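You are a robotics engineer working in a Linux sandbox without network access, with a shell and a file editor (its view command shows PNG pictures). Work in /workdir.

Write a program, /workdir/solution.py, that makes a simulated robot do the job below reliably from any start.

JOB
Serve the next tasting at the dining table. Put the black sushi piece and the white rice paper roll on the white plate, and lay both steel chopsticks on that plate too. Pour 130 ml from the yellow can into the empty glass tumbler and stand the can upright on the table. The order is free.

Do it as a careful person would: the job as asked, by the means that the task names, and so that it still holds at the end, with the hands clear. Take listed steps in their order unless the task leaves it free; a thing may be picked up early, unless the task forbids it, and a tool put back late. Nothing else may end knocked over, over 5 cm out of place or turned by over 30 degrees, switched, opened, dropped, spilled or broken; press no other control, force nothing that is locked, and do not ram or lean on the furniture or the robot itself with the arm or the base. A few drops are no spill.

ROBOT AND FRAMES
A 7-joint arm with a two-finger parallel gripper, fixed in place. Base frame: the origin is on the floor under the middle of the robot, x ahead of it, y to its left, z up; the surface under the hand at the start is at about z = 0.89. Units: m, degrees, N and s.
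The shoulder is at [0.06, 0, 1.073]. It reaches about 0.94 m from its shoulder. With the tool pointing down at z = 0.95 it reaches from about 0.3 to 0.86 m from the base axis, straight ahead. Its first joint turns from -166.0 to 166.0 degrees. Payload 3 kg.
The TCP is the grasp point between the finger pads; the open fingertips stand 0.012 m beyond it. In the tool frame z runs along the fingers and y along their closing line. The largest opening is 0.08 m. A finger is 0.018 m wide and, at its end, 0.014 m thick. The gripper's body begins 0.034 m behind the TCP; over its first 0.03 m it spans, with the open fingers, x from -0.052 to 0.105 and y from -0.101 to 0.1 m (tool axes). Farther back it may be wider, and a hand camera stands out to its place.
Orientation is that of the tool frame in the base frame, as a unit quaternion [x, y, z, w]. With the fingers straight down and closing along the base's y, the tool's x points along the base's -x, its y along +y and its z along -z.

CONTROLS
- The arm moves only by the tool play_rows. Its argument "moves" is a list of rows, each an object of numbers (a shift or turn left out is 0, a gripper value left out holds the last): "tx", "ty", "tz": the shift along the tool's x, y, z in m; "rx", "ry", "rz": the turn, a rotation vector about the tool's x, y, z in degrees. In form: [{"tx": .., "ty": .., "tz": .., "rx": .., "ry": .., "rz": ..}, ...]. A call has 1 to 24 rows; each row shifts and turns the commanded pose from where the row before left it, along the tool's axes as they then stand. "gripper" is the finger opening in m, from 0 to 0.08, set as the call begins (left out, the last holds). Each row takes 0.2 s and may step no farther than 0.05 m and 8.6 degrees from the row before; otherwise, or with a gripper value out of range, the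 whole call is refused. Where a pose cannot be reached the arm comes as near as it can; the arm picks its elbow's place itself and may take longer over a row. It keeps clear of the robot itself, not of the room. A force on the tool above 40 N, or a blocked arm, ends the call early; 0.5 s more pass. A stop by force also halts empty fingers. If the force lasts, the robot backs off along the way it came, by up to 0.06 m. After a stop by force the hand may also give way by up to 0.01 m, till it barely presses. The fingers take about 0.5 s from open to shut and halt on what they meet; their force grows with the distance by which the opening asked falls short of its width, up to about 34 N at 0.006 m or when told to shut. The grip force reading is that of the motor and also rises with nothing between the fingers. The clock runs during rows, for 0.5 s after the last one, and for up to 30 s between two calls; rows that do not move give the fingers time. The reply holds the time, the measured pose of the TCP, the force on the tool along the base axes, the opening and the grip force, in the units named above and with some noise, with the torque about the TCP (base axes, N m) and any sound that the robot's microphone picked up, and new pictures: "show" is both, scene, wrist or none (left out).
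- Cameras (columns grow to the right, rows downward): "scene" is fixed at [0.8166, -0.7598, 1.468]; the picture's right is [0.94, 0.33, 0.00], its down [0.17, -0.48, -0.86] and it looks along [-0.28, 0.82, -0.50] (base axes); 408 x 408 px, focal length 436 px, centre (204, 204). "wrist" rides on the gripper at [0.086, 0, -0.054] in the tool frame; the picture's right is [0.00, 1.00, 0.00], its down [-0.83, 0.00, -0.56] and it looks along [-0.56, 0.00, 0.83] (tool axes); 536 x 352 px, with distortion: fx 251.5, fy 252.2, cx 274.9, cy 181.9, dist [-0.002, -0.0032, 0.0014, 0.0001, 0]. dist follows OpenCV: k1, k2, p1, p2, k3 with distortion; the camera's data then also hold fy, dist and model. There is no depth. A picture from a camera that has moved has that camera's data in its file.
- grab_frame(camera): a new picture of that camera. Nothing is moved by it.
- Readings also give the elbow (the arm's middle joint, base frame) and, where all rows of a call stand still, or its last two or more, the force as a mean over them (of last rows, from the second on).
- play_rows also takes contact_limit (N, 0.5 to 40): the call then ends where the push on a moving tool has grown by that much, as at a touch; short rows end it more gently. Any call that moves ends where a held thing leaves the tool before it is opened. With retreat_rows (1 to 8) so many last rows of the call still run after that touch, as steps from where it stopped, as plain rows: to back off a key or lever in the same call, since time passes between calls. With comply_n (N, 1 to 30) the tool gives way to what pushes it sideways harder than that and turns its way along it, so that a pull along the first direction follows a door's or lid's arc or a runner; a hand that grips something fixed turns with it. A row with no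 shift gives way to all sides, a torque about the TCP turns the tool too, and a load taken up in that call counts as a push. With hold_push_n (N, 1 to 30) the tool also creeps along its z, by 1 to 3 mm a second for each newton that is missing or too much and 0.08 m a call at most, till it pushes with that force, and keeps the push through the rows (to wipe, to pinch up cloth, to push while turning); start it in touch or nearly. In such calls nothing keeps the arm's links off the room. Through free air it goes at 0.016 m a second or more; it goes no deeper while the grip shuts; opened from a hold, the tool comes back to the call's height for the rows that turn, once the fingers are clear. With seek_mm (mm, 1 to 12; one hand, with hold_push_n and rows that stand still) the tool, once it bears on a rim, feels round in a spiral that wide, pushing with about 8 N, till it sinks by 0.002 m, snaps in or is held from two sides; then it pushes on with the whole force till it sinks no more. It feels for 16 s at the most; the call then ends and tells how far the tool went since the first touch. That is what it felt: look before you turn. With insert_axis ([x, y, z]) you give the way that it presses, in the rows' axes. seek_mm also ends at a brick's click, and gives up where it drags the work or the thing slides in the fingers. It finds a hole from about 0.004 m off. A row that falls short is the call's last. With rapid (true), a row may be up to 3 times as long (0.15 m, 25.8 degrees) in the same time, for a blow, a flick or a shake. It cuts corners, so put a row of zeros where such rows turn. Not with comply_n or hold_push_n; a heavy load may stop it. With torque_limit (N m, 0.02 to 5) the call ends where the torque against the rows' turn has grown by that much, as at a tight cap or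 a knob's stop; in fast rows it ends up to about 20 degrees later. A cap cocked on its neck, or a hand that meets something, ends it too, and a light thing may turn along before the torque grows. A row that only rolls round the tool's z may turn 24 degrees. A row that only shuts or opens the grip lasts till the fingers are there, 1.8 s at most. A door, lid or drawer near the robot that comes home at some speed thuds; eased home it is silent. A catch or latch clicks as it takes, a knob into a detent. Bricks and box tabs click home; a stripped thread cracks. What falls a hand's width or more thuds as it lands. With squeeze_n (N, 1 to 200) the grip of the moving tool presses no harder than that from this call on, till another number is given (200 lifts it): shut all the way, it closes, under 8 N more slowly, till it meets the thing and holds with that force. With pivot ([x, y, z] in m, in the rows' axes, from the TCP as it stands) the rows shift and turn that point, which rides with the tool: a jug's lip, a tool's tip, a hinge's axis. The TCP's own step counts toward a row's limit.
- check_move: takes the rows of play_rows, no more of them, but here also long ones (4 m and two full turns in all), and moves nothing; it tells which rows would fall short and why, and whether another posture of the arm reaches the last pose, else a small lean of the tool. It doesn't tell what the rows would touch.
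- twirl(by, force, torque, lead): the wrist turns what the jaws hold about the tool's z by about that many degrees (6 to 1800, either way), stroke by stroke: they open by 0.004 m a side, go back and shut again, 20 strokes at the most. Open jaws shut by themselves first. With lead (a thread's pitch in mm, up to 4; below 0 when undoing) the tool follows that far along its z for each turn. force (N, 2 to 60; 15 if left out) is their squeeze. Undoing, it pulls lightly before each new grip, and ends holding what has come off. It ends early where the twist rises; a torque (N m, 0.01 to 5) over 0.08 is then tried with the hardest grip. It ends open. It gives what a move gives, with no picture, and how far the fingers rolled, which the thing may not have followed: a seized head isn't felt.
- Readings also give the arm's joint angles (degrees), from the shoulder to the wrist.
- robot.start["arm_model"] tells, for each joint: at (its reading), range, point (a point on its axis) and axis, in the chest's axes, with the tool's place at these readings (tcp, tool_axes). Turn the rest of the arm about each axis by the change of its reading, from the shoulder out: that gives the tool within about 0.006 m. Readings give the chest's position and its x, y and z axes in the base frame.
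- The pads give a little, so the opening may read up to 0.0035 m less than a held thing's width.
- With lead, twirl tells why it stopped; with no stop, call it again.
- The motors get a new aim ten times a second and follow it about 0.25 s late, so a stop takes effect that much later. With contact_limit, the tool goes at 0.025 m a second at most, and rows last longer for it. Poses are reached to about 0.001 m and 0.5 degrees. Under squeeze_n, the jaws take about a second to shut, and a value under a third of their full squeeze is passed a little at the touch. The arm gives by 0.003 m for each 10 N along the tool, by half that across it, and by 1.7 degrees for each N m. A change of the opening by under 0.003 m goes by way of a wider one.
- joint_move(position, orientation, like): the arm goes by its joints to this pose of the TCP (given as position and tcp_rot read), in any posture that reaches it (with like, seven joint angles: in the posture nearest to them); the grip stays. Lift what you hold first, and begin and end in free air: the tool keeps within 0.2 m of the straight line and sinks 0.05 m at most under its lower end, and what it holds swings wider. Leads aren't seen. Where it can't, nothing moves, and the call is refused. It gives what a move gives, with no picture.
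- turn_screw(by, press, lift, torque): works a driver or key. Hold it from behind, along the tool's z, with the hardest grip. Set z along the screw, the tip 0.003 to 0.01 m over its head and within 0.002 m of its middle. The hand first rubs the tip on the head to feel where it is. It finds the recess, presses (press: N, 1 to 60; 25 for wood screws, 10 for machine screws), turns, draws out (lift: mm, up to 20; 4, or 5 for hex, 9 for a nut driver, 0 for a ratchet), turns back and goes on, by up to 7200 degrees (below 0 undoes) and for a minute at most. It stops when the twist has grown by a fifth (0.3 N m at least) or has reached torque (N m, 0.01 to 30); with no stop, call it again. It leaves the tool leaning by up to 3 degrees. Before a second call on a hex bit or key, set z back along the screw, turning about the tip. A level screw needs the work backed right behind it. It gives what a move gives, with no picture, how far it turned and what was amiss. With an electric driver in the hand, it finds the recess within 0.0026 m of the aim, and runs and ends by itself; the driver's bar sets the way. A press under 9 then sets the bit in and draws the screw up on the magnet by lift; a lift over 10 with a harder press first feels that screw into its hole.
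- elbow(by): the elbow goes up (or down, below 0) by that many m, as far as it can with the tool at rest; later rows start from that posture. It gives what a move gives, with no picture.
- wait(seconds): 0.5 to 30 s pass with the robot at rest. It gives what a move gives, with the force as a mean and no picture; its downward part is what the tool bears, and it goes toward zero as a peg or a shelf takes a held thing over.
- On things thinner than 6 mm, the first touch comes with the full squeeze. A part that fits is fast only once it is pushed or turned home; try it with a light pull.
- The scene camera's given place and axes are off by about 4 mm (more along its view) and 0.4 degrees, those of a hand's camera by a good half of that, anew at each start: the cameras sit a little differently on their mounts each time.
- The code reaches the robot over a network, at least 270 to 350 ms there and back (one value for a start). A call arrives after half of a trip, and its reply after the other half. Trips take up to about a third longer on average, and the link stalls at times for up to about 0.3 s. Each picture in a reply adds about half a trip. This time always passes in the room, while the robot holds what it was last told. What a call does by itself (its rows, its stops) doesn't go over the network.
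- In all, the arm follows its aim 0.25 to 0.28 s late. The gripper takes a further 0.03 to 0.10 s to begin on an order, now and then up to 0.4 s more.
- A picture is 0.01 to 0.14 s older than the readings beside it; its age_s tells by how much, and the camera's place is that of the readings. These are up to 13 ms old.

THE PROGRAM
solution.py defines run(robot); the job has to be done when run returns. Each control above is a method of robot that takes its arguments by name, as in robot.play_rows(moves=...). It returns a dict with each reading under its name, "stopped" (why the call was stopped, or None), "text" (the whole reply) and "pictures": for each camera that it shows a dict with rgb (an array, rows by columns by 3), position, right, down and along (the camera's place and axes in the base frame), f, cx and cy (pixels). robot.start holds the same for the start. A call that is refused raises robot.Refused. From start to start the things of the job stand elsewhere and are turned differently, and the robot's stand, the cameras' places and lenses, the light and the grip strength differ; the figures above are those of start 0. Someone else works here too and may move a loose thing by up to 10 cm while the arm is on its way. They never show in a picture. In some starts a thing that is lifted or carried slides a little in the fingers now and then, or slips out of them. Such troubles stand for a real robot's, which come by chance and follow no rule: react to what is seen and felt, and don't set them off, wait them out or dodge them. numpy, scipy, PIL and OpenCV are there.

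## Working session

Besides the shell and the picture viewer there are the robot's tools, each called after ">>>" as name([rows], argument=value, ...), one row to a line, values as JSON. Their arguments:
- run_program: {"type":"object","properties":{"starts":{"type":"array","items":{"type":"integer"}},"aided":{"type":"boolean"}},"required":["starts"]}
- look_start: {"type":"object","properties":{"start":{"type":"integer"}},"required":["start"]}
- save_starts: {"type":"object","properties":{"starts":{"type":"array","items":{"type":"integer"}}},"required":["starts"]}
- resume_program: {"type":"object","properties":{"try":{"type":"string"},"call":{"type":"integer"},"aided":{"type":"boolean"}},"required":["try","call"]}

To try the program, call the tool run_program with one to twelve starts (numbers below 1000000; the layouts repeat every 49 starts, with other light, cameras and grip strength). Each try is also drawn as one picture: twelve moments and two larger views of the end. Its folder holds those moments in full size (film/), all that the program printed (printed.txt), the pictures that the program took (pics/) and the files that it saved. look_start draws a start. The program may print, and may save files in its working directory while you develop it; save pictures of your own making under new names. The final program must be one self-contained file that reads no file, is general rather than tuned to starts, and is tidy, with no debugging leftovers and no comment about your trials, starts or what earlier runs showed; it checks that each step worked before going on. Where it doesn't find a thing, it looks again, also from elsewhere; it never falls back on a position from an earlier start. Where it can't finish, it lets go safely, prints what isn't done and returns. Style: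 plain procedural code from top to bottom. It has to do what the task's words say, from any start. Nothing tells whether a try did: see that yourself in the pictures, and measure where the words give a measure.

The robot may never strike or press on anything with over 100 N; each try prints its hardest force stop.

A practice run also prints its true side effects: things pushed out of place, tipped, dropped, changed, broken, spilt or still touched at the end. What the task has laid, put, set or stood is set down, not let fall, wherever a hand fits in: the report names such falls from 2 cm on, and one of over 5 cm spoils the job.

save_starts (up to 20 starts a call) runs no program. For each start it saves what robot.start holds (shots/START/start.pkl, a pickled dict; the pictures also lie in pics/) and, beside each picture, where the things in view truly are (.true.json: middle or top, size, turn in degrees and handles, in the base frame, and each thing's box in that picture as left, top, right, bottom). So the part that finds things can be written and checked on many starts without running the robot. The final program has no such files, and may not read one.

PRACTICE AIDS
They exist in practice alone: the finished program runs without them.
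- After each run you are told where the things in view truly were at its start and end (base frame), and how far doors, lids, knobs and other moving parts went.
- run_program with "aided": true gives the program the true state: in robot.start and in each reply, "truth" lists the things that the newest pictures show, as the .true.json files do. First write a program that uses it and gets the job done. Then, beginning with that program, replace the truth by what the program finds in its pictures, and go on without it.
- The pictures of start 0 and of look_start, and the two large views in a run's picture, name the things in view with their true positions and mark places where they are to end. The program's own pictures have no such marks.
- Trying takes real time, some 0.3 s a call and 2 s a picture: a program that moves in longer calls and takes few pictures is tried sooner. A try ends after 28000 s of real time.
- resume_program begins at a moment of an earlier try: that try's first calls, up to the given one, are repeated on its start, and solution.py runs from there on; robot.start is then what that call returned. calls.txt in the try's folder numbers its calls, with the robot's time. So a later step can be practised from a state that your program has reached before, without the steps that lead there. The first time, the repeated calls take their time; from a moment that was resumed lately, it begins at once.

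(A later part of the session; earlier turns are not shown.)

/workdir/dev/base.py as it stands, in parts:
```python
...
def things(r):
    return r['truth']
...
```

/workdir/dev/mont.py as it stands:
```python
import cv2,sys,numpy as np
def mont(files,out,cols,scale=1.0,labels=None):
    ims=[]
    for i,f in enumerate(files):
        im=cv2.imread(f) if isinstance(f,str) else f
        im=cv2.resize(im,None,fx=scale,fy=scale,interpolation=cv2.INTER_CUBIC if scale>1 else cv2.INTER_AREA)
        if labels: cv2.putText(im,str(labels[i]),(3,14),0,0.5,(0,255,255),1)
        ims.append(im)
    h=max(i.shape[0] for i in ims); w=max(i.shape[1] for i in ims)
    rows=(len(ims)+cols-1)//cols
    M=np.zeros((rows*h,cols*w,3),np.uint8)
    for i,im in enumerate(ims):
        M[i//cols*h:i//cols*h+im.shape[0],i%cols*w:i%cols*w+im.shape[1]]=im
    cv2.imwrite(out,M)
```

```bash
mkdir -p /workdir/src; cd /workdir; cat > src/p1_head.py <<'E'
"""Serves a tasting: chopsticks, sushi piece and rice paper roll go onto the plate, 130 ml go from the can into the tumbler.

Everything is found with the wrist camera. Lengths are in m, angles in degrees, places in the base frame.
"""
import cv2
import numpy as np
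from scipy.ndimage import maximum_filter1d
from scipy.spatial.transform import Rotation

UP = np.array([0.0, 0.0, 1.0])

# Heights of the supports and of the tops of things.
TABLE, BOARD, PLATE_FLOOR, PLATE_RIM = 0.89, 0.945, 0.898, 0.91
TUMBLER_RIM, CAN_TOP, FOOD_TOP, BOX_TOP, CLUTTER_TOP = 0.982, 1.01, 0.992, 1.04, 0.925

# Outlines from above: half length, half width, corner radius.
OUTLINE = {
    'board': (0.231, 0.18, 0.015),
    'plate': (0.099, 0.099, 0.099),
    'tumbler': (0.0385, 0.0385, 0.0385),
    'can': (0.033, 0.033, 0.033),
    'lid': (0.028, 0.028, 0.028),
    'chopstick': (0.115, 0.002, 0.002),
    'sushi': (0.018, 0.012, 0.010),
    'roll': (0.047, 0.022, 0.018),
}

state = {}


# ---------------------------------------------------------------- geometry

def direction(angle):
    a = np.radians(angle)
    return np.stack([np.cos(a), np.sin(a), 0 * a], -1)


def spin(angle, axis=UP):
    return Rotation.from_rotvec(np.multiply.outer(np.radians(angle), axis)).as_matrix()


def wrap(angle):
    return (angle + 180) % 360 - 180


def at_height(p, z):
    return np.array([p[0], p[1], z])


def bearing(p):
    """Direction of a place as seen from the arm's first axis."""
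    d = p - state['axis']
    return np.degrees(np.arctan2(d[..., 1], d[..., 0]))


def reach(p):
    return np.linalg.norm((p - state['axis'])[..., :2], axis=-1)


def tool_axes(azimuth, pitch):
    """Fingers pointing toward azimuth and by pitch below the level, with the camera on top."""
    u, b = direction(azimuth), np.radians(pitch)
    x, z = np.sin(b) * u + np.cos(b) * UP, np.cos(b) * u - np.sin(b) * UP
    return np.stack([x, np.cross(z, x), z], -1)


def outside(name, along, across):
    """Distance from the outline of a thing, below 0 within it."""
    length, width, corner = OUTLINE[name]
    a, b = abs(along) - length + corner, abs(across) - width + corner
    return np.hypot(np.maximum(a, 0), np.maximum(b, 0)) + np.minimum(np.maximum(a, b), 0) - corner


def distance_to(thing, points):
    d = points - thing['at']
    return outside(thing['name'], d @ direction(thing['yaw']), d @ direction(thing['yaw'] + 90))


def box_points(x, y, z, step=0.012):
    axes = [np.linspace(lo, hi, 1 + int(np.ceil((hi - lo) / step))) for lo, hi in (x, y, z)]
    return np.stack(np.meshgrid(*axes), -1).reshape(-1, 3)


def finger_points(opening):
    """Corners of the two fingers in the tool frame."""
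    one = np.array([(x, opening / 2 + y, z) for x in (-0.01, 0.01)
                    for z, thick in ((0.012, 0.014), (-0.011, 0.02), (-0.034, 0.027)) for y in (0, thick)])
    return one, one * [1, -1, 1]
E
cat > src/p3_vision.py <<'E'


# ---------------------------------------------------------------- seeing

def project(view, points):
    d = (points - view['position']) @ np.array([view['right'], view['down'], view['along']]).T
    depth = np.maximum(d[..., 2], 0.001)
    x, y = np.clip(d[..., 0] / depth, -2, 2), np.clip(d[..., 1] / depth, -2, 2)
    k1, k2, p1, p2, k3 = view['dist']
    r2 = x * x + y * y
    radial = 1 + np.minimum(r2, 2) * (k1 + np.minimum(r2, 2) * (k2 + np.minimum(r2, 2) * k3))
    u = view['cx'] + view['f'] * (x * radial + 2 * p1 * x * y + p2 * (r2 + 2 * x * x))
    v = view['cy'] + view['fy'] * (y * radial + p1 * (r2 + 2 * y * y) + 2 * p2 * x * y)
    return np.stack([u, v], -1).astype(np.float32)


def make_view(picture, hidden):
    """A picture in which the bodies spanned by the given sets of points are blanked out."""
    blank = np.zeros(picture['rgb'].shape[:2], np.uint8)
    for points in hidden:
        cv2.fillConvexPoly(blank, cv2.convexHull(project(picture, points).astype(np.int32)), 1)
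    rgb = picture['rgb'].astype(np.float32) + 4
    rgb[cv2.dilate(blank, np.ones((13, 13))) > 0] = np.nan
    return dict(picture, rgb=rgb)


def table_tint(views):
    """Colour cast of the camera, taken from the grey table top."""
    rgb = np.concatenate([view['rgb'][::4, ::4].reshape(-1, 3) for view in views])
    colour = rgb / rgb[:, 1:2]
    tint = np.ones(3, np.float32)
    for spread in (0.25, 0.12, 0.06):
        tint = np.median(colour[abs(colour - tint).max(1) < spread], 0)
    return tint


def level_grid(centre, half, step, z):
    ticks = step * np.arange(-round(half / step), round(half / step) + 1)
    x, y = np.meshgrid(centre[0] + ticks, centre[1] + ticks)
    return np.stack([x, y, z + 0 * x], -1)


def sample(view, grid):
    """Log brightness, red/green and blue/green at the points of a grid; nan where they are not seen."""
    rgb = cv2.remap(view['rgb'], project(view, grid), None, cv2.INTER_LINEAR, borderValue=(np.nan,) * 3) / state['tint']
    return np.log(rgb.mean(-1)), rgb[..., 0] / rgb[..., 1], rgb[..., 2] / rgb[..., 1]


def is_grey(red, blue):
    return (abs(red - 1) < 0.075) & (abs(blue - 1) < 0.075)


def is_wood(red, blue):
    return (red > 1.07) & (red < 1.26) & (blue > 0.64) & (blue < 0.9)


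def is_cardboard(red, blue):
    return (red > 1.24) & (red < 1.45) & (blue > 0.5) & (blue < 0.73)


def is_yellow(red, blue):
    return (red > 1.02) & (red < 1.27) & (blue < 0.6)


def smooth(image, sigma):
    seen = np.isfinite(image).astype(np.float32)
    return cv2.GaussianBlur(np.nan_to_num(image), (0, 0), sigma) / (cv2.GaussianBlur(seen, (0, 0), sigma) + 1e-6)


def thin_lines(light, size):
    """How much each point differs from the median around it: lines stand out, the edges of areas do not."""
    filled = np.where(np.isfinite(light), light, smooth(light, size / 2))
    coded = np.clip((filled - 2.4) * 80, 0, 255).astype(np.uint8)
    return light - (cv2.medianBlur(coded, int(size) | 1) + 0.5).astype(np.float32) / 80 - 2.4


def evidence(views, grid, cue):
    """Mean of a cue over the views that see each point of a grid, 0 where none does."""
    total, count = np.zeros(grid.shape[:2], np.float32), np.zeros(grid.shape[:2], np.float32)
    for view in views:
        light, red, blue = sample(view, grid)
        seen = np.isfinite(light)
        if seen.any():
            total += np.where(seen, cue(light, red, blue), 0)
            count += seen
    return total / np.maximum(count, 1)


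def match(name, grid, image, bands, yaws=(0,), allowed=True):
    """Best place and turn of an outline in an image; bands (from, to, weight) along the outline are summed."""
    step = grid[0, 1, 0] - grid[0, 0, 0]
    patch = level_grid((0, 0), OUTLINE[name][0] * 1.3 + max(b[1] for b in bands), step, 0)
    best = dict(name=name, score=-np.inf)
    for yaw in yaws:
        d = outside(name, patch @ direction(yaw), patch @ direction(yaw + 90))
        masks = [np.clip(np.minimum(d - lo, hi - d) / step + 0.5, 0, 1) for lo, hi, _ in bands]
        kernel = sum(band[2] * mask / mask.sum() for band, mask in zip(bands, masks)).astype(np.float32)
        score = np.where(allowed, cv2.filter2D(image, -1, kernel, borderType=cv2.BORDER_CONSTANT), -9)
        i = np.unravel_index(np.argmax(score), score.shape)
        if score[i] > best['score']:
            best.update(at=grid[i].copy(), yaw=float(yaw), score=float(score[i]))
    return best


def window(name, near, radius, step, z):
    """A grid that holds a thing wherever it lies within radius of near, and the places where its middle may be."""
    grid = level_grid(near, radius + 1.3 * OUTLINE[name][0] + 0.02, step, z)
    return grid, (np.linalg.norm((grid - near)[..., :2], axis=-1) < radius) & (reach(grid) > 0.16) & (reach(grid) < 1.03)


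def see_board(views, near, radius):
    grid, allowed = window('board', near, radius, 0.005, BOARD)
    wood = evidence(views, grid, lambda light, red, blue: is_wood(red, blue))
    return match('board', grid, wood, [(-0.03, 0, 1), (0, 0.03, -1)], np.arange(0, 180, 2), allowed)


def see_plate(views, near, radius):
    step = 0.004 if radius > 0.2 else 0.001
    grid, allowed = window('plate', near, radius, step, PLATE_RIM)
    edge = evidence(views, grid, lambda light, red, blue: np.clip((light - smooth(light, 0.008 / step)) / 0.15, -1, 1))
    return match('plate', grid, edge, [(-0.006, 0, 0.5), (0, 0.006, -0.5)], allowed=allowed)


def see_tumbler(views, near, radius):
    step = 0.0015 if radius > 0.2 else 0.001
    grid, allowed = window('tumbler', near, radius, step, TUMBLER_RIM)
    rim = evidence(views, grid, lambda light, red, blue: np.minimum(abs(thin_lines(light, 0.011 / step)) / 0.15, 1))
    return match('tumbler', grid, rim, [(-0.001, 0.001, 1), (0.003, 0.008, -0.7), (-0.008, -0.003, -0.3)], allowed=allowed)


def see_can(views, near, radius):
    step = 0.002 if radius > 0.2 else 0.0005
    grid, allowed = window('can', near, radius, step, CAN_TOP)
    yellow = evidence(views, grid, lambda light, red, blue: is_yellow(red, blue))
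    return match('lid', grid, yellow, [(0, 0.004, 1), (-0.008, 0, -1)], allowed=allowed)


def see_chopstick(views, near, radius, z=TABLE + 0.003):
    step = 0.002 if radius > 0.2 else 0.001
    grid, allowed = window('chopstick', near, radius, step, z)

    def cue(light, red, blue):
        plain = is_grey(smooth(red, 0.006 / step), smooth(blue, 0.006 / step))
        return plain * np.minimum(abs(thin_lines(light, 0.018 / step)) / 0.12, 1)

    lines = evidence(views, grid, cue)
    return match('chopstick', grid, lines, [(-1, 0, 1), (0.005, 0.012, -1)], np.arange(0, 180, 1.5), allowed)
E
cat > dev/lib.py <<'E'
import pickle,glob,sys,time,os
sys.path.insert(0,'/workdir/dev')
for f in sorted(glob.glob('/workdir/src/p[0-9]*.py')): exec(compile(open(f).read(),f,'exec'))
from mont import mont
np.set_printoptions(precision=4,suppress=True,linewidth=200)
state['axis']=np.array([.06,0,0])
NAMES={'steel chopstick':'chopstick','side plate':'plate','sushi piece':'sushi','rice paper roll':'roll','sparkling water can':'can','tumbler':'tumbler','bamboo serving board':'board'}
def load(d,w=0.08):
    L=pickle.load(open(d+'/log.pkl','rb')); V=[];T={}
    for tag,pic,(p,R),tr in L:
        if 'dist' not in pic: continue
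        V.append((NAMES.get(tag,tag),make_view(pic,[p+f@R.T for f in finger_points(w)])))
        for t in tr or []:
            if t['name'] in NAMES:
                l=T.setdefault(NAMES[t['name']],[]); c=np.array(t['centre'])
                if all(np.linalg.norm(c-o['at'])>0.01 for o in l): l.append(dict(t,at=c))
    sv=[v for t,v in V if t=='survey']
    state['tint']=table_tint(sv or [v for t,v in V])
    return sv,V,T
def dirs(*pat): return [d for p in pat for d in sorted(glob.glob(f'/workdir/runs/{p}*'))]
def u8(view,grid): return np.nan_to_num(cv2.remap(view['rgb'],project(view,grid),None,cv2.INTER_CUBIC,borderValue=(0,0,0))).clip(0,255).astype(np.uint8)[::-1,:,::-1].copy()
def g8(a,lo=0,hi=1): return cv2.cvtColor((np.clip((np.nan_to_num(a)-lo)/(hi-lo),0,1)*255).astype(np.uint8)[::-1],cv2.COLOR_GRAY2BGR)
E
cat > dev/t_sv.py <<'E'
exec(open('/workdir/dev/lib.py').read())
for d in dirs('008'):
    sv,V,T=load(d); out=d[-7:]
    for n in sys.argv[1:]:
        t=time.time(); r=globals()['see_'+n](sv,np.array([.45,0.05,0]),0.95); t=time.time()-t
        e=min([np.linalg.norm((r['at']-o['at'])[:2]) for o in T.get(n,[])] or [-1])
        out+=f" | {n} {r['score']:.2f} e={e*1000:.0f} {t:.1f}s"
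    print(out,flush=True)
E
python dev/t_sv.py board plate tumbler can chopstick
```

```text
_start0 | board 0.68 e=4 2.7s | plate 0.54 e=3 0.7s | tumbler 0.42 e=4 5.2s | can 0.43 e=5 2.0s | chopstick 0.75 e=5 18.9s
start12 | board 0.74 e=4 2.6s | plate 0.64 e=2 0.7s | tumbler 0.58 e=3 5.3s | can 0.42 e=3 2.1s | chopstick 0.62 e=1 19.2s
start14 | board 0.75 e=4 2.1s | plate 0.60 e=5 0.4s | tumbler 0.62 e=4 4.9s | can 0.40 e=4 2.0s | chopstick 0.72 e=4 16.8s
start15 | board 0.73 e=8 2.3s | plate 0.63 e=1 0.5s | tumbler 0.48 e=3 5.0s | can 0.35 e=1 2.1s | chopstick 0.67 e=8 18.3s
start16 | board 0.77 e=4 2.5s | plate 0.65 e=3 0.6s | tumbler 0.51 e=3 4.4s | can 0.35 e=3 1.7s | chopstick 0.71 e=1 16.0s
start17 | board 0.71 e=3 2.5s | plate 0.65 e=2 0.6s | tumbler 0.65 e=2 5.2s | can 0.39 e=4 2.0s | chopstick 0.70 e=0 18.7s
start18 | board 0.71 e=1 2.0s | plate 0.61 e=4 0.5s | tumbler 0.55 e=2 4.6s | can 0.36 e=1 1.7s | chopstick 0.60 e=1 17.5s
start19 | board 0.75 e=4 2.0s | plate 0.70 e=1 0.4s | tumbler 0.64 e=0 4.2s | can 0.37 e=3 1.7s | chopstick 0.77 e=2 15.3s
start20 | board 0.68 e=4 1.8s | plate 0.56 e=3 0.4s | tumbler 0.52 e=2 4.6s | can 0.41 e=3 1.8s | chopstick 0.77 e=5 14.8s
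start21 | board 0.72 e=5 1.9s | plate 0.49 e=5 0.5s | tumbler 0.32 e=691 4.0s | can 0.28 e=4 1.9s | chopstick 0.73 e=1405 18.1s
start22 | board 0.67 e=1 2.5s | plate 0.57 e=7 0.6s | tumbler 0.49 e=7 5.2s | can 0.33 e=6 2.0s | chopstick 0.64 e=5 19.2s
_start9 | board 0.72 e=4 2.5s | plate 0.61 e=2 0.6s | tumbler 0.38 e=2 5.2s | can 0.35 e=1 2.1s | chopstick 0.74 e=5 19.4s
```

```bash
cd /workdir; cat > dev/t_map.py <<'E'
exec(open('/workdir/dev/lib.py').read())
ims=[]
for d in ['runs/008_start21','runs/008_start16']:
    sv,V,T=load(d)
    grid=level_grid((.45,.05),1.0,0.003,TABLE)
    rgb=np.nanmedian([cv2.remap(v['rgb'],project(v,grid),None,cv2.INTER_LINEAR,borderValue=(np.nan,)*3) for v in sv],0)
    ims.append(np.nan_to_num(rgb).clip(0,255).astype(np.uint8)[::-1,:,::-1].copy())
    step=.003
    def cue(light, red, blue):
        plain = is_grey(smooth(red, 0.006 / step), smooth(blue, 0.006 / step))
        return plain * np.minimum(abs(thin_lines(light, 0.018 / step)) / 0.12, 1)
    ims.append(g8(evidence(sv,grid,cue)))
    ims.append(g8(evidence(sv,grid,lambda l,r,b:is_grey(r,b))))
mont([i[:,50:600] for i in ims],'dev/m1.png',3)
for d in dirs('008'):
    L=pickle.load(open(d+'/log.pkl','rb')); tag,v,(p,R),tr=L[3]
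    print(d[-7:],R.T@(v['position']-p),R.T@v['along'],v['cx'],v['cy'],v['f'])
E
python dev/t_map.py 2>&1 | grep -v -i warn
```

```text
  rgb=np.nanmedian([cv2.remap(v['rgb'],project(v,grid),None,cv2.INTER_LINEAR,borderValue=(np.nan,)*3) for v in sv],0)
_start0 [ 0.0851  0.0003 -0.0555] [-0.5618 -0.0002  0.8273] 274.9 181.9 251.5
start12 [ 0.0852 -0.0003 -0.0553] [-0.5596 -0.001   0.8288] 274.9 181.9 251.5
start14 [ 0.0864 -0.0002 -0.0546] [-0.5621 -0.0002  0.8271] 274.9 181.9 251.5
start15 [ 0.0855  0.0003 -0.0549] [-0.5604  0.0007  0.8282] 274.9 181.9 251.5
start16 [ 0.0854  0.0002 -0.055 ] [-0.563  -0.0009  0.8265] 274.9 181.9 251.5
start17 [ 0.085  -0.0002 -0.0553] [-0.5599  0.0004  0.8286] 274.9 181.9 251.5
start18 [ 0.0853  0.0005 -0.0548] [-0.5603 -0.0008  0.8283] 274.9 181.9 251.5
start19 [ 0.0857  0.0006 -0.054 ] [-0.5618 -0.009   0.8273] 274.9 181.9 251.5
start20 [ 0.0851  0.0005 -0.055 ] [-0.561   0.0022  0.8278] 274.9 181.9 251.5
start21 [ 0.0861  0.0001 -0.0544] [-0.5615 -0.0006  0.8275] 274.9 181.9 251.5
start22 [ 0.0848  0.0003 -0.0556] [-0.561  -0.0002  0.8278] 274.9 181.9 251.5
_start9 [ 0.0854  0.     -0.0548] [-0.5618 -0.0007  0.8273] 274.9 181.9 251.5
```

View /workdir/dev/m1.png

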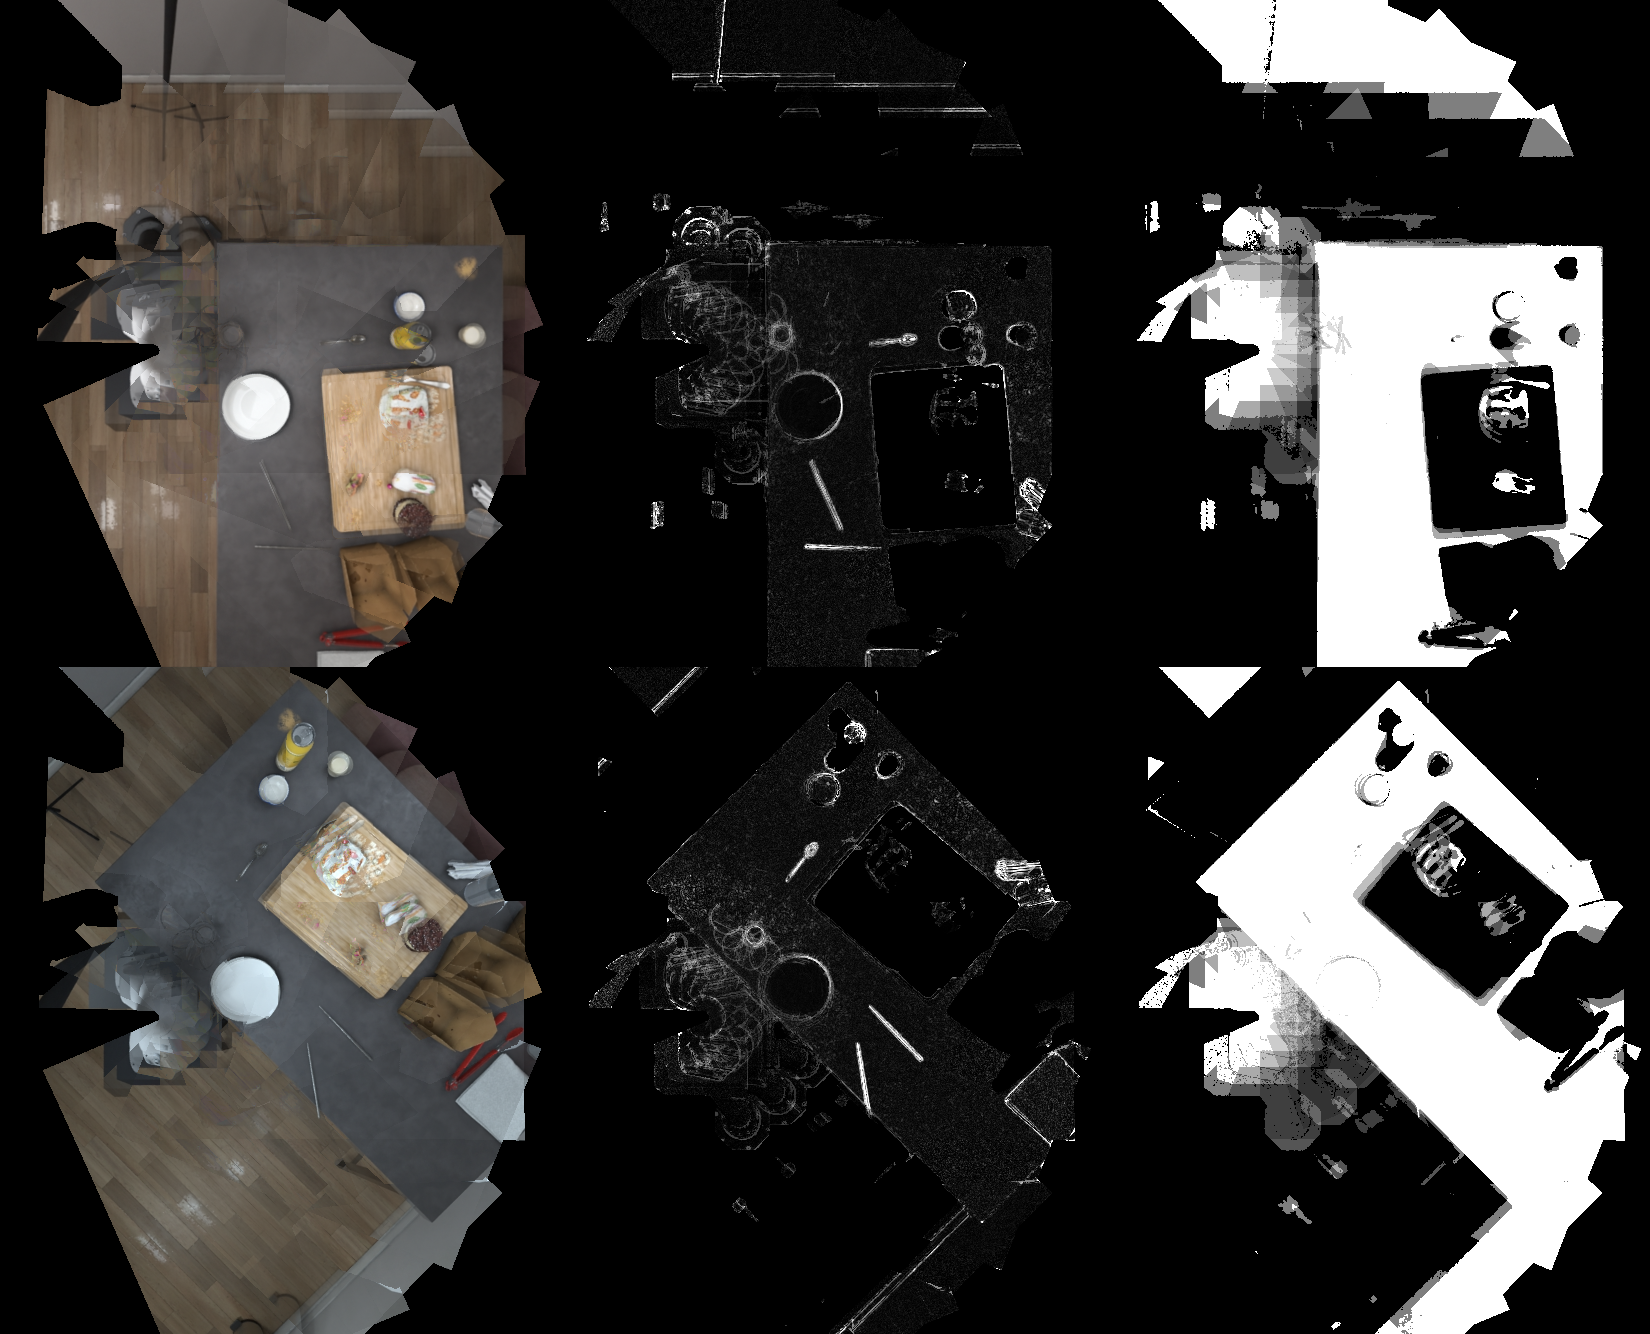

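```bash
cd /workdir; python - <<'E'
import re
s=open('src/p3_vision.py').read()
s=s.replace("""    d = (points - view['position']) @ np.array([view['right'], view['down'], view['along']]).T
""","""    position, axes = camera_pose(view, state['mount'])
    d = (points - position) @ axes
""")
s=s.replace("""def project(view, points):""","""def camera_pose(view, mount):
    \"\"\"Place and axes of the camera, corrected by the shift and turn by which it sits off its mount.\"\"\"
    axes = np.array([view['right'], view['down'], view['along']]).T
    return view['position'] + axes @ mount[:3], axes @ Rotation.from_rotvec(mount[3:]).as_matrix()


def project(view, points):""")
s=s.replace("""            best.update(at=grid[i].copy(), yaw=float(yaw), score=float(score[i]))""","""            around = np.s_[max(i[0] - 3, 0):i[0] + 4, max(i[1] - 3, 0):i[1] + 4]
            weight = np.maximum(score[around] - score[i] + 0.15 * abs(score[i]), 0) + 1e-9
            best.update(at=np.tensordot(weight, grid[around]) / weight.sum(), yaw=float(yaw), score=float(score[i]))""")
s+='''

def fit_mount(views, plate):
    """The camera's shift and turn on its mount under which all views show the plate in one place."""
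    rim = plate['at'] + 0.105 * direction(np.arange(0, 360, 10))[None]
    rays = []
    for view in views:
        if np.isfinite(sample(view, rim)[0]).mean() > 0.8:
            position, axes = camera_pose(view, state['mount'])
            rays.append((view, (see_plate([view], plate['at'], 0.02)['at'] - position) @ axes))

    def misfit(x):
        poses = [camera_pose(view, x[:6]) for view, _ in rays]
        ends = [p + axes @ ray * (PLATE_RIM - p[2]) / (axes @ ray)[2] for (p, axes), (_, ray) in zip(poses, rays)]
        return np.r_[np.ravel([end[:2] - x[6:] for end in ends]) / 0.0005, x[:3] / 0.0025, x[3:6] / 0.004]

    fit = least_squares(misfit, np.r_[np.zeros(6), plate['at'][:2]], x_scale=0.001, loss='soft_l1')
    state['dbg']=(len(rays),fit.fun[:-6].std()*.5,fit.x[6:])
    return fit.x[:6]
'''
open('src/p3_vision.py','w').write(s)
s=open('src/p1_head.py').read()
s=s.replace("from scipy.spatial","from scipy.optimize import least_squares\nfrom scipy.spatial")
open('src/p1_head.py','w').write(s)
s=open('dev/lib.py').read()
s=s.replace("    L=pickle.load","    state['mount']=np.zeros(6)\n    L=pickle.load")
open('dev/lib.py','w').write(s)
E
cat > dev/t_cal.py <<'E'
exec(open('/workdir/dev/lib.py').read())
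def errs(V,T):
    o=[]
    for n in('plate','tumbler','can'):
        for t,v in V:
            if t==n:
                r=globals()['see_'+n]([v],T[n][0]['at'],0.03); o.append(np.linalg.norm((r['at']-T[n][0]['at'])[:2])*1000)
        o.append(-1)
    return ' '.join('|' if x<0 else '%.1f'%x for x in o)
for d in dirs('008'):
    sv,V,T=load(d); pl=see_plate(sv,T['plate'][0]['at'],0.03)
    e0=errs(V,T)
    state['mount']=fit_mount(sv+[v for t,v in V if t=='plate'],pl)
    print(d[-7:],(state['mount']*1000).round(1),state['dbg'][0],'%.2f'%state['dbg'][1],((state['dbg'][2]-T['plate'][0]['at'][:2])*1000).round(1),'\n     ',e0,'  ->  ',errs(V,T))
E
python dev/t_cal.py
```

```text
_start0 [ 2.4  2.1  2.5 -2.2  1.4 -2.3] 5 0.22 [-0.2 -0.4] 
      4.4 4.5 | 3.8 4.9 | 3.4 3.5 2.8 |   ->   0.5 0.4 | 1.6 0.6 | 0.4 0.7 1.1 |
start12 [ 0.8 -2.  -0.3 -0.6 -0.1 -1.1] 4 0.15 [ 0.5 -0.3] 
      1.8 2.2 | 3.5 | 2.4 2.1 2.7 |   ->   0.4 0.6 | 1.3 | 0.5 0.2 1.1 |
start14 [ 2.3 -2.4 -0.1  2.1  1.2 -0.8] 5 0.05 [-0.3  0.1] 
      4.4 4.3 | 5.1 | 4.8 4.3 4.2 |   ->   0.2 0.3 | 1.2 | 1.2 0.6 0.7 |
start15 [-0.1 -0.1 -5.1 -2.3 -0.5  2.5] 5 0.21 [-0.7  0.1] 
      1.5 0.9 | 3.6 1.8 | 1.0 1.7 0.4 |   ->   0.9 0.6 | 2.4 1.5 | 1.0 1.5 0.3 |
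start16 [ 0.5  1.7 -0.1 -1.5  1.8 -2.3] 5 0.09 [0.3 0.3] 
      2.5 2.7 | 1.5 | 1.8 1.5 2.1 |   ->   0.2 0.3 | 1.0 | 1.0 1.2 0.4 |
start17 [ 0.8 -0.4  1.  -1.7  0.6  1.9] 4 0.14 [0.1 0.2] 
      1.1 1.6 | 0.8 0.6 | 0.9 1.2 0.7 |   ->   0.4 0.4 | 1.0 0.6 | 0.4 0.4 0.7 |
start18 [ 1.6 -0.5 -0.  -0.7  1.5 -1.2] 5 0.12 [ 0.3 -1. ] 
      1.0 2.5 | 2.6 | 2.1 1.2 2.6 |   ->   1.2 1.0 | 0.8 | 1.6 1.3 1.5 |
start19 [-1.   1.3 -0.6  2.7  0.1  0.4] 5 0.21 [ 0.1 -0.5] 
      1.1 1.4 | 1.4 1.6 | 2.0 2.0 1.9 |   ->   0.9 0.5 | 0.9 0.5 | 0.9 0.9 0.8 |
start20 [1.9 2.6 1.1 0.6 3.4 0.1] 4 0.18 [-0.4 -1. ] 
      3.8 3.8 | 1.8 4.1 | 2.2 2.9 3.0 |   ->   1.5 1.1 | 2.3 1.6 | 1.5 1.2 0.9 |
start21 [-0.1  1.6 -6.8 -2.5  3.4 -0.4] 5 0.21 [ 0.3 -0.7] 
      1.8 1.0 | 0.3 2.6 | 0.8 2.0 0.3 |   ->   0.3 0.9 | 0.6 2.1 | 0.8 0.6 1.4 |
start22 [  1.5   0.3   1.3 -10.7   0.9   1.8] 4 0.36 [ 0.5 -0.2] 
      5.4 5.4 | 6.6 6.0 | 5.8 5.0 5.2 |   ->   1.9 2.3 | 1.6 2.2 | 2.6 1.6 2.4 |
_start9 [-0.2  0.5  0.7  0.6  1.2 -1. ] 4 0.15 [0.5 1.1] 
      1.2 1.6 | 0.6 | 0.5 0.9 1.0 |   ->   0.9 1.3 | 0.8 | 0.9 1.3 1.4 |
```

```bash
cd /workdir; cat >> dev/lib.py <<'E'
def calib(sv,V,T):
    state['mount']=fit_mount(sv+[v for t,v in V if t=='plate'],see_plate(sv,T['plate'][0]['at'],0.03))
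E
cat > dev/t_lid.py <<'E'
exec(open('/workdir/dev/lib.py').read())
ims=[]
for d in dirs('008'):
    sv,V,T=load(d); calib(sv,V,T); c=T['can'][0]
    for t,v in V:
        if t=='can':
            r=see_can([v],c['at'],0.03)
            g=level_grid((0,0),0.036,0.0004,0)@spin(c['yaw']+180).T+at_height(r['at'],1.008)
            im=u8(v,g); 
            for k in range(-3,4): cv2.circle(im,(90+25*k,2),1,(0,0,255)); cv2.circle(im,(2,90+25*k),1,(0,0,255))
            ims.append(im)
mont(ims,'dev/m1.png',9)
E
python dev/t_lid.py
```

```text
(no output)
```

View /workdir/dev/m1.png

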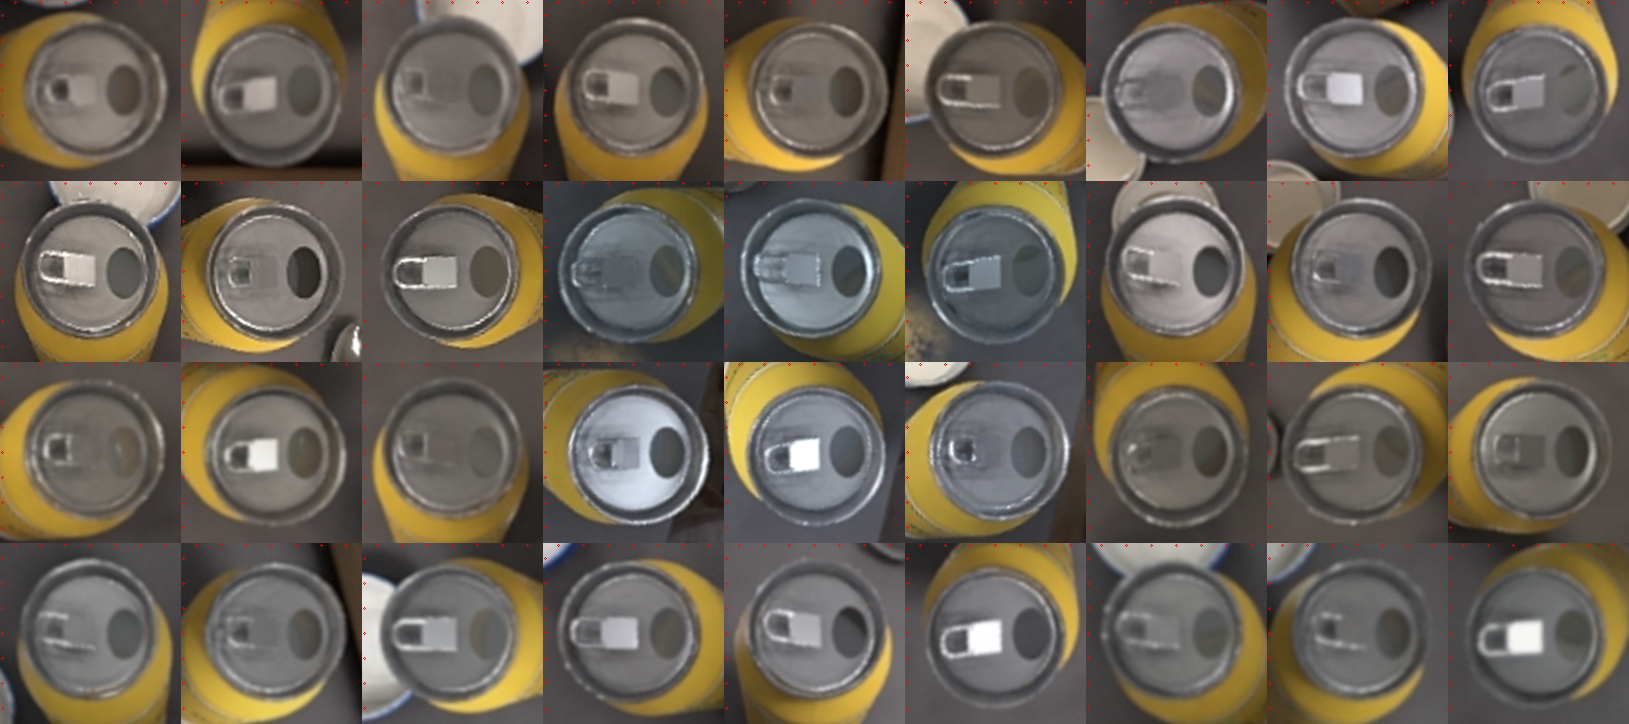

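```bash
cd /workdir; for s in 7 32 21; do echo == $s; grep -v '^jm' runs/007_start$s/log.txt | sed -e 's/\[\[[^]]*\]\]//' -e 's/array//g' | cut -c1-110; done
```

```text
== 7
opening off by -70.26291706722702
[0.324 0.573 0.95 ] ([(([-0.0452, -0.0005,  0.1409]), 0)], )
[0.3209 0.5704 0.988 ] [0.3209, 0.5704, 0.9881]
0.0595 31.7
lift ([(([-0.0239, -0.0008,  0.0299]), 0)], )
[78.8, -17.2, 25.9, 132.3, -10.0, 104.8, -23.4] ([(([-0.0278,  0.0002,  0.0338]), 1)], )
w0 -2.43
58 [17.3293  9.1743] ([(([-0.0281, -0.0002,  0.034 ]), 58)], ) [77.5, -21.8, -0.2, 145.8, 17.8, 88.7, -69.6] 0
70 [-9.1743 -2.0387] ([(([-0.0284, -0.0002,  0.0333]), 71)], ) [76.8, -18.7, -4.7, 146.1, 23.7, 90.4, -80.0] 0
76 [ 1.0194 -2.0387] ([(([-0.0286, -0.0001,  0.0336]), 77)], ) [76.4, -16.7, -6.8, 145.6, 26.3, 92.3, -84.9] 0
80 [27.5229 -5.0968] ([(([-0.0278,  0.    ,  0.0335]), 80)], ) [76.1, -15.4, -8.1, 145.2, 27.8, 93.9, -88.1] 0
84 [41.7941 24.4648] ([(([-0.0278,  0.0006,  0.0334]), 84)], ) [75.6, -14.2, -9.4, 145.1, 29.6, 95.2, -91.4] 0
back 32.61977573904183 ([(([-0.0316, -0.0002,  0.0375]), 1)], )
SHORT [-0.0004 -0.0012  0.005 ] 0.48338352520262823 [57.2, 9.8, 5.9, 125.1, -83.6, 16.5, -80.8]
STOP play_rows stopped in row 3: the force on the tool changed by as much as was asked; the commanded pose now
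[0.3209 0.5704 0.988 ] [0.3209, 0.5693, 1.0029]
== 32
opening off by -65.75454671235391
[0.45  0.791 0.95 ] ([(([-0.0455, -0.0003,  0.1406]), 0)], )
[0.4469 0.7885 0.988 ] [0.4469, 0.7881, 0.9884]
0.0558 36.0
lift ([(([-0.0249,  0.0003,  0.0297]), 0)], )
[81.8, -29.6, 5.4, 144.5, -8.4, 108.9, -14.6] ([(([-0.0346, -0.0007,  0.0345]), 9)], )
w0 -2.37
58 [-3.0581 -4.0775] ([(([-0.0341, -0.0003,  0.0348]), 52)], ) [79.4, -44.7, -27.0, 160.3, 5.3, 89.5, -53.6] 0
70 [6.1162 0.    ] ([(([-0.0343,  0.0003,  0.0351]), 64)], ) [79.4, -43.8, -34.6, 161.2, 8.7, 88.6, -62.8] 0.0
76 [-13.2518   2.0387] ([(([-0.0349,  0.0003,  0.0353]), 70)], ) [79.8, -42.9, -38.7, 161.2, 10.5, 89.2, -67.6
80 [ 5.0968 -9.1743] ([(([-0.0345,  0.0001,  0.035 ]), 74)], ) [80.9, -42.8, -42.1, 161.0, 11.3, 89.7, -70.1] 
84 [-2.0387 -8.1549] ([(([-0.0338, -0.0001,  0.0351]), 78)], ) [81.6, -41.8, -45.0, 160.7, 12.5, 90.4, -73.3] 
back 1.0193679918450798 ([(([-0.034 , -0.0004,  0.035 ]), 9)], )
SHORT [ 0.0011 -0.0006  0.0041] 0.5105331551148321 [65.0, 52.1, -0.5, 63.2, -40.1, 28.3, -124.0]
STOP play_rows stopped in row 4: the force on the tool changed by as much as was asked; the commanded pose now
[0.4469 0.7885 0.988 ] [0.4481, 0.7884, 1.002]
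== 21
opening off by -124.08989063851402
[0.801 0.04  0.95 ] ([(([-0.0448, -0.0004,  0.1412]), 0)], )
[0.7973 0.0415 0.988 ] [0.7977, 0.0414, 0.9882]
0.0637 24.2
lift ([(([-0.0244, -0.0004,  0.0295]), 0)], )
[24.7, -25.4, 14.7, 140.5, -8.4, 106.6, -19.8] ([(([-0.0244, -0.0004,  0.0292]), 0)], )
w0 -2.46
58 [ 9.1743 15.2905] ([(([-0.0234,  0.0004,  0.0314]), 55)], ) [23.1, -33.7, -14.9, 154.9, 12.1, 89.1, -62.9] 
70 [12.2324 10.1937] ([(([-0.0229,  0.0001,  0.0312]), 67)], ) [23.3, -31.4, -21.5, 155.6, 16.8, 89.4, -73.0] 
76 [ 5.0968 11.213 ] ([(([-0.0236, -0.0006,  0.0317]), 73)], ) [23.5, -30.1, -24.9, 155.5, 19.2, 90.5, -78.1] 
80 [36.6972  6.1162] ([(([-0.0225, -0.0007,  0.0311]), 77)], ) [23.7, -28.8, -27.1, 155.3, 20.6, 91.5, -81.5] 
84 [ 7.1356 13.2518] ([(([-0.0224,  0.0002,  0.0315]), 81)], ) [24.1, -27.3, -29.1, 155.0, 22.1, 92.6, -84.8] 
back 5.096839959225263 ([(([-0.0228, -0.    ,  0.0315]), 4)], )
STOP play_rows stopped in row 9: the force on the tool changed by as much as was asked; the commanded pose now
[0.7973 0.0415 0.988 ] [0.7977, 0.0402, 0.99]
```

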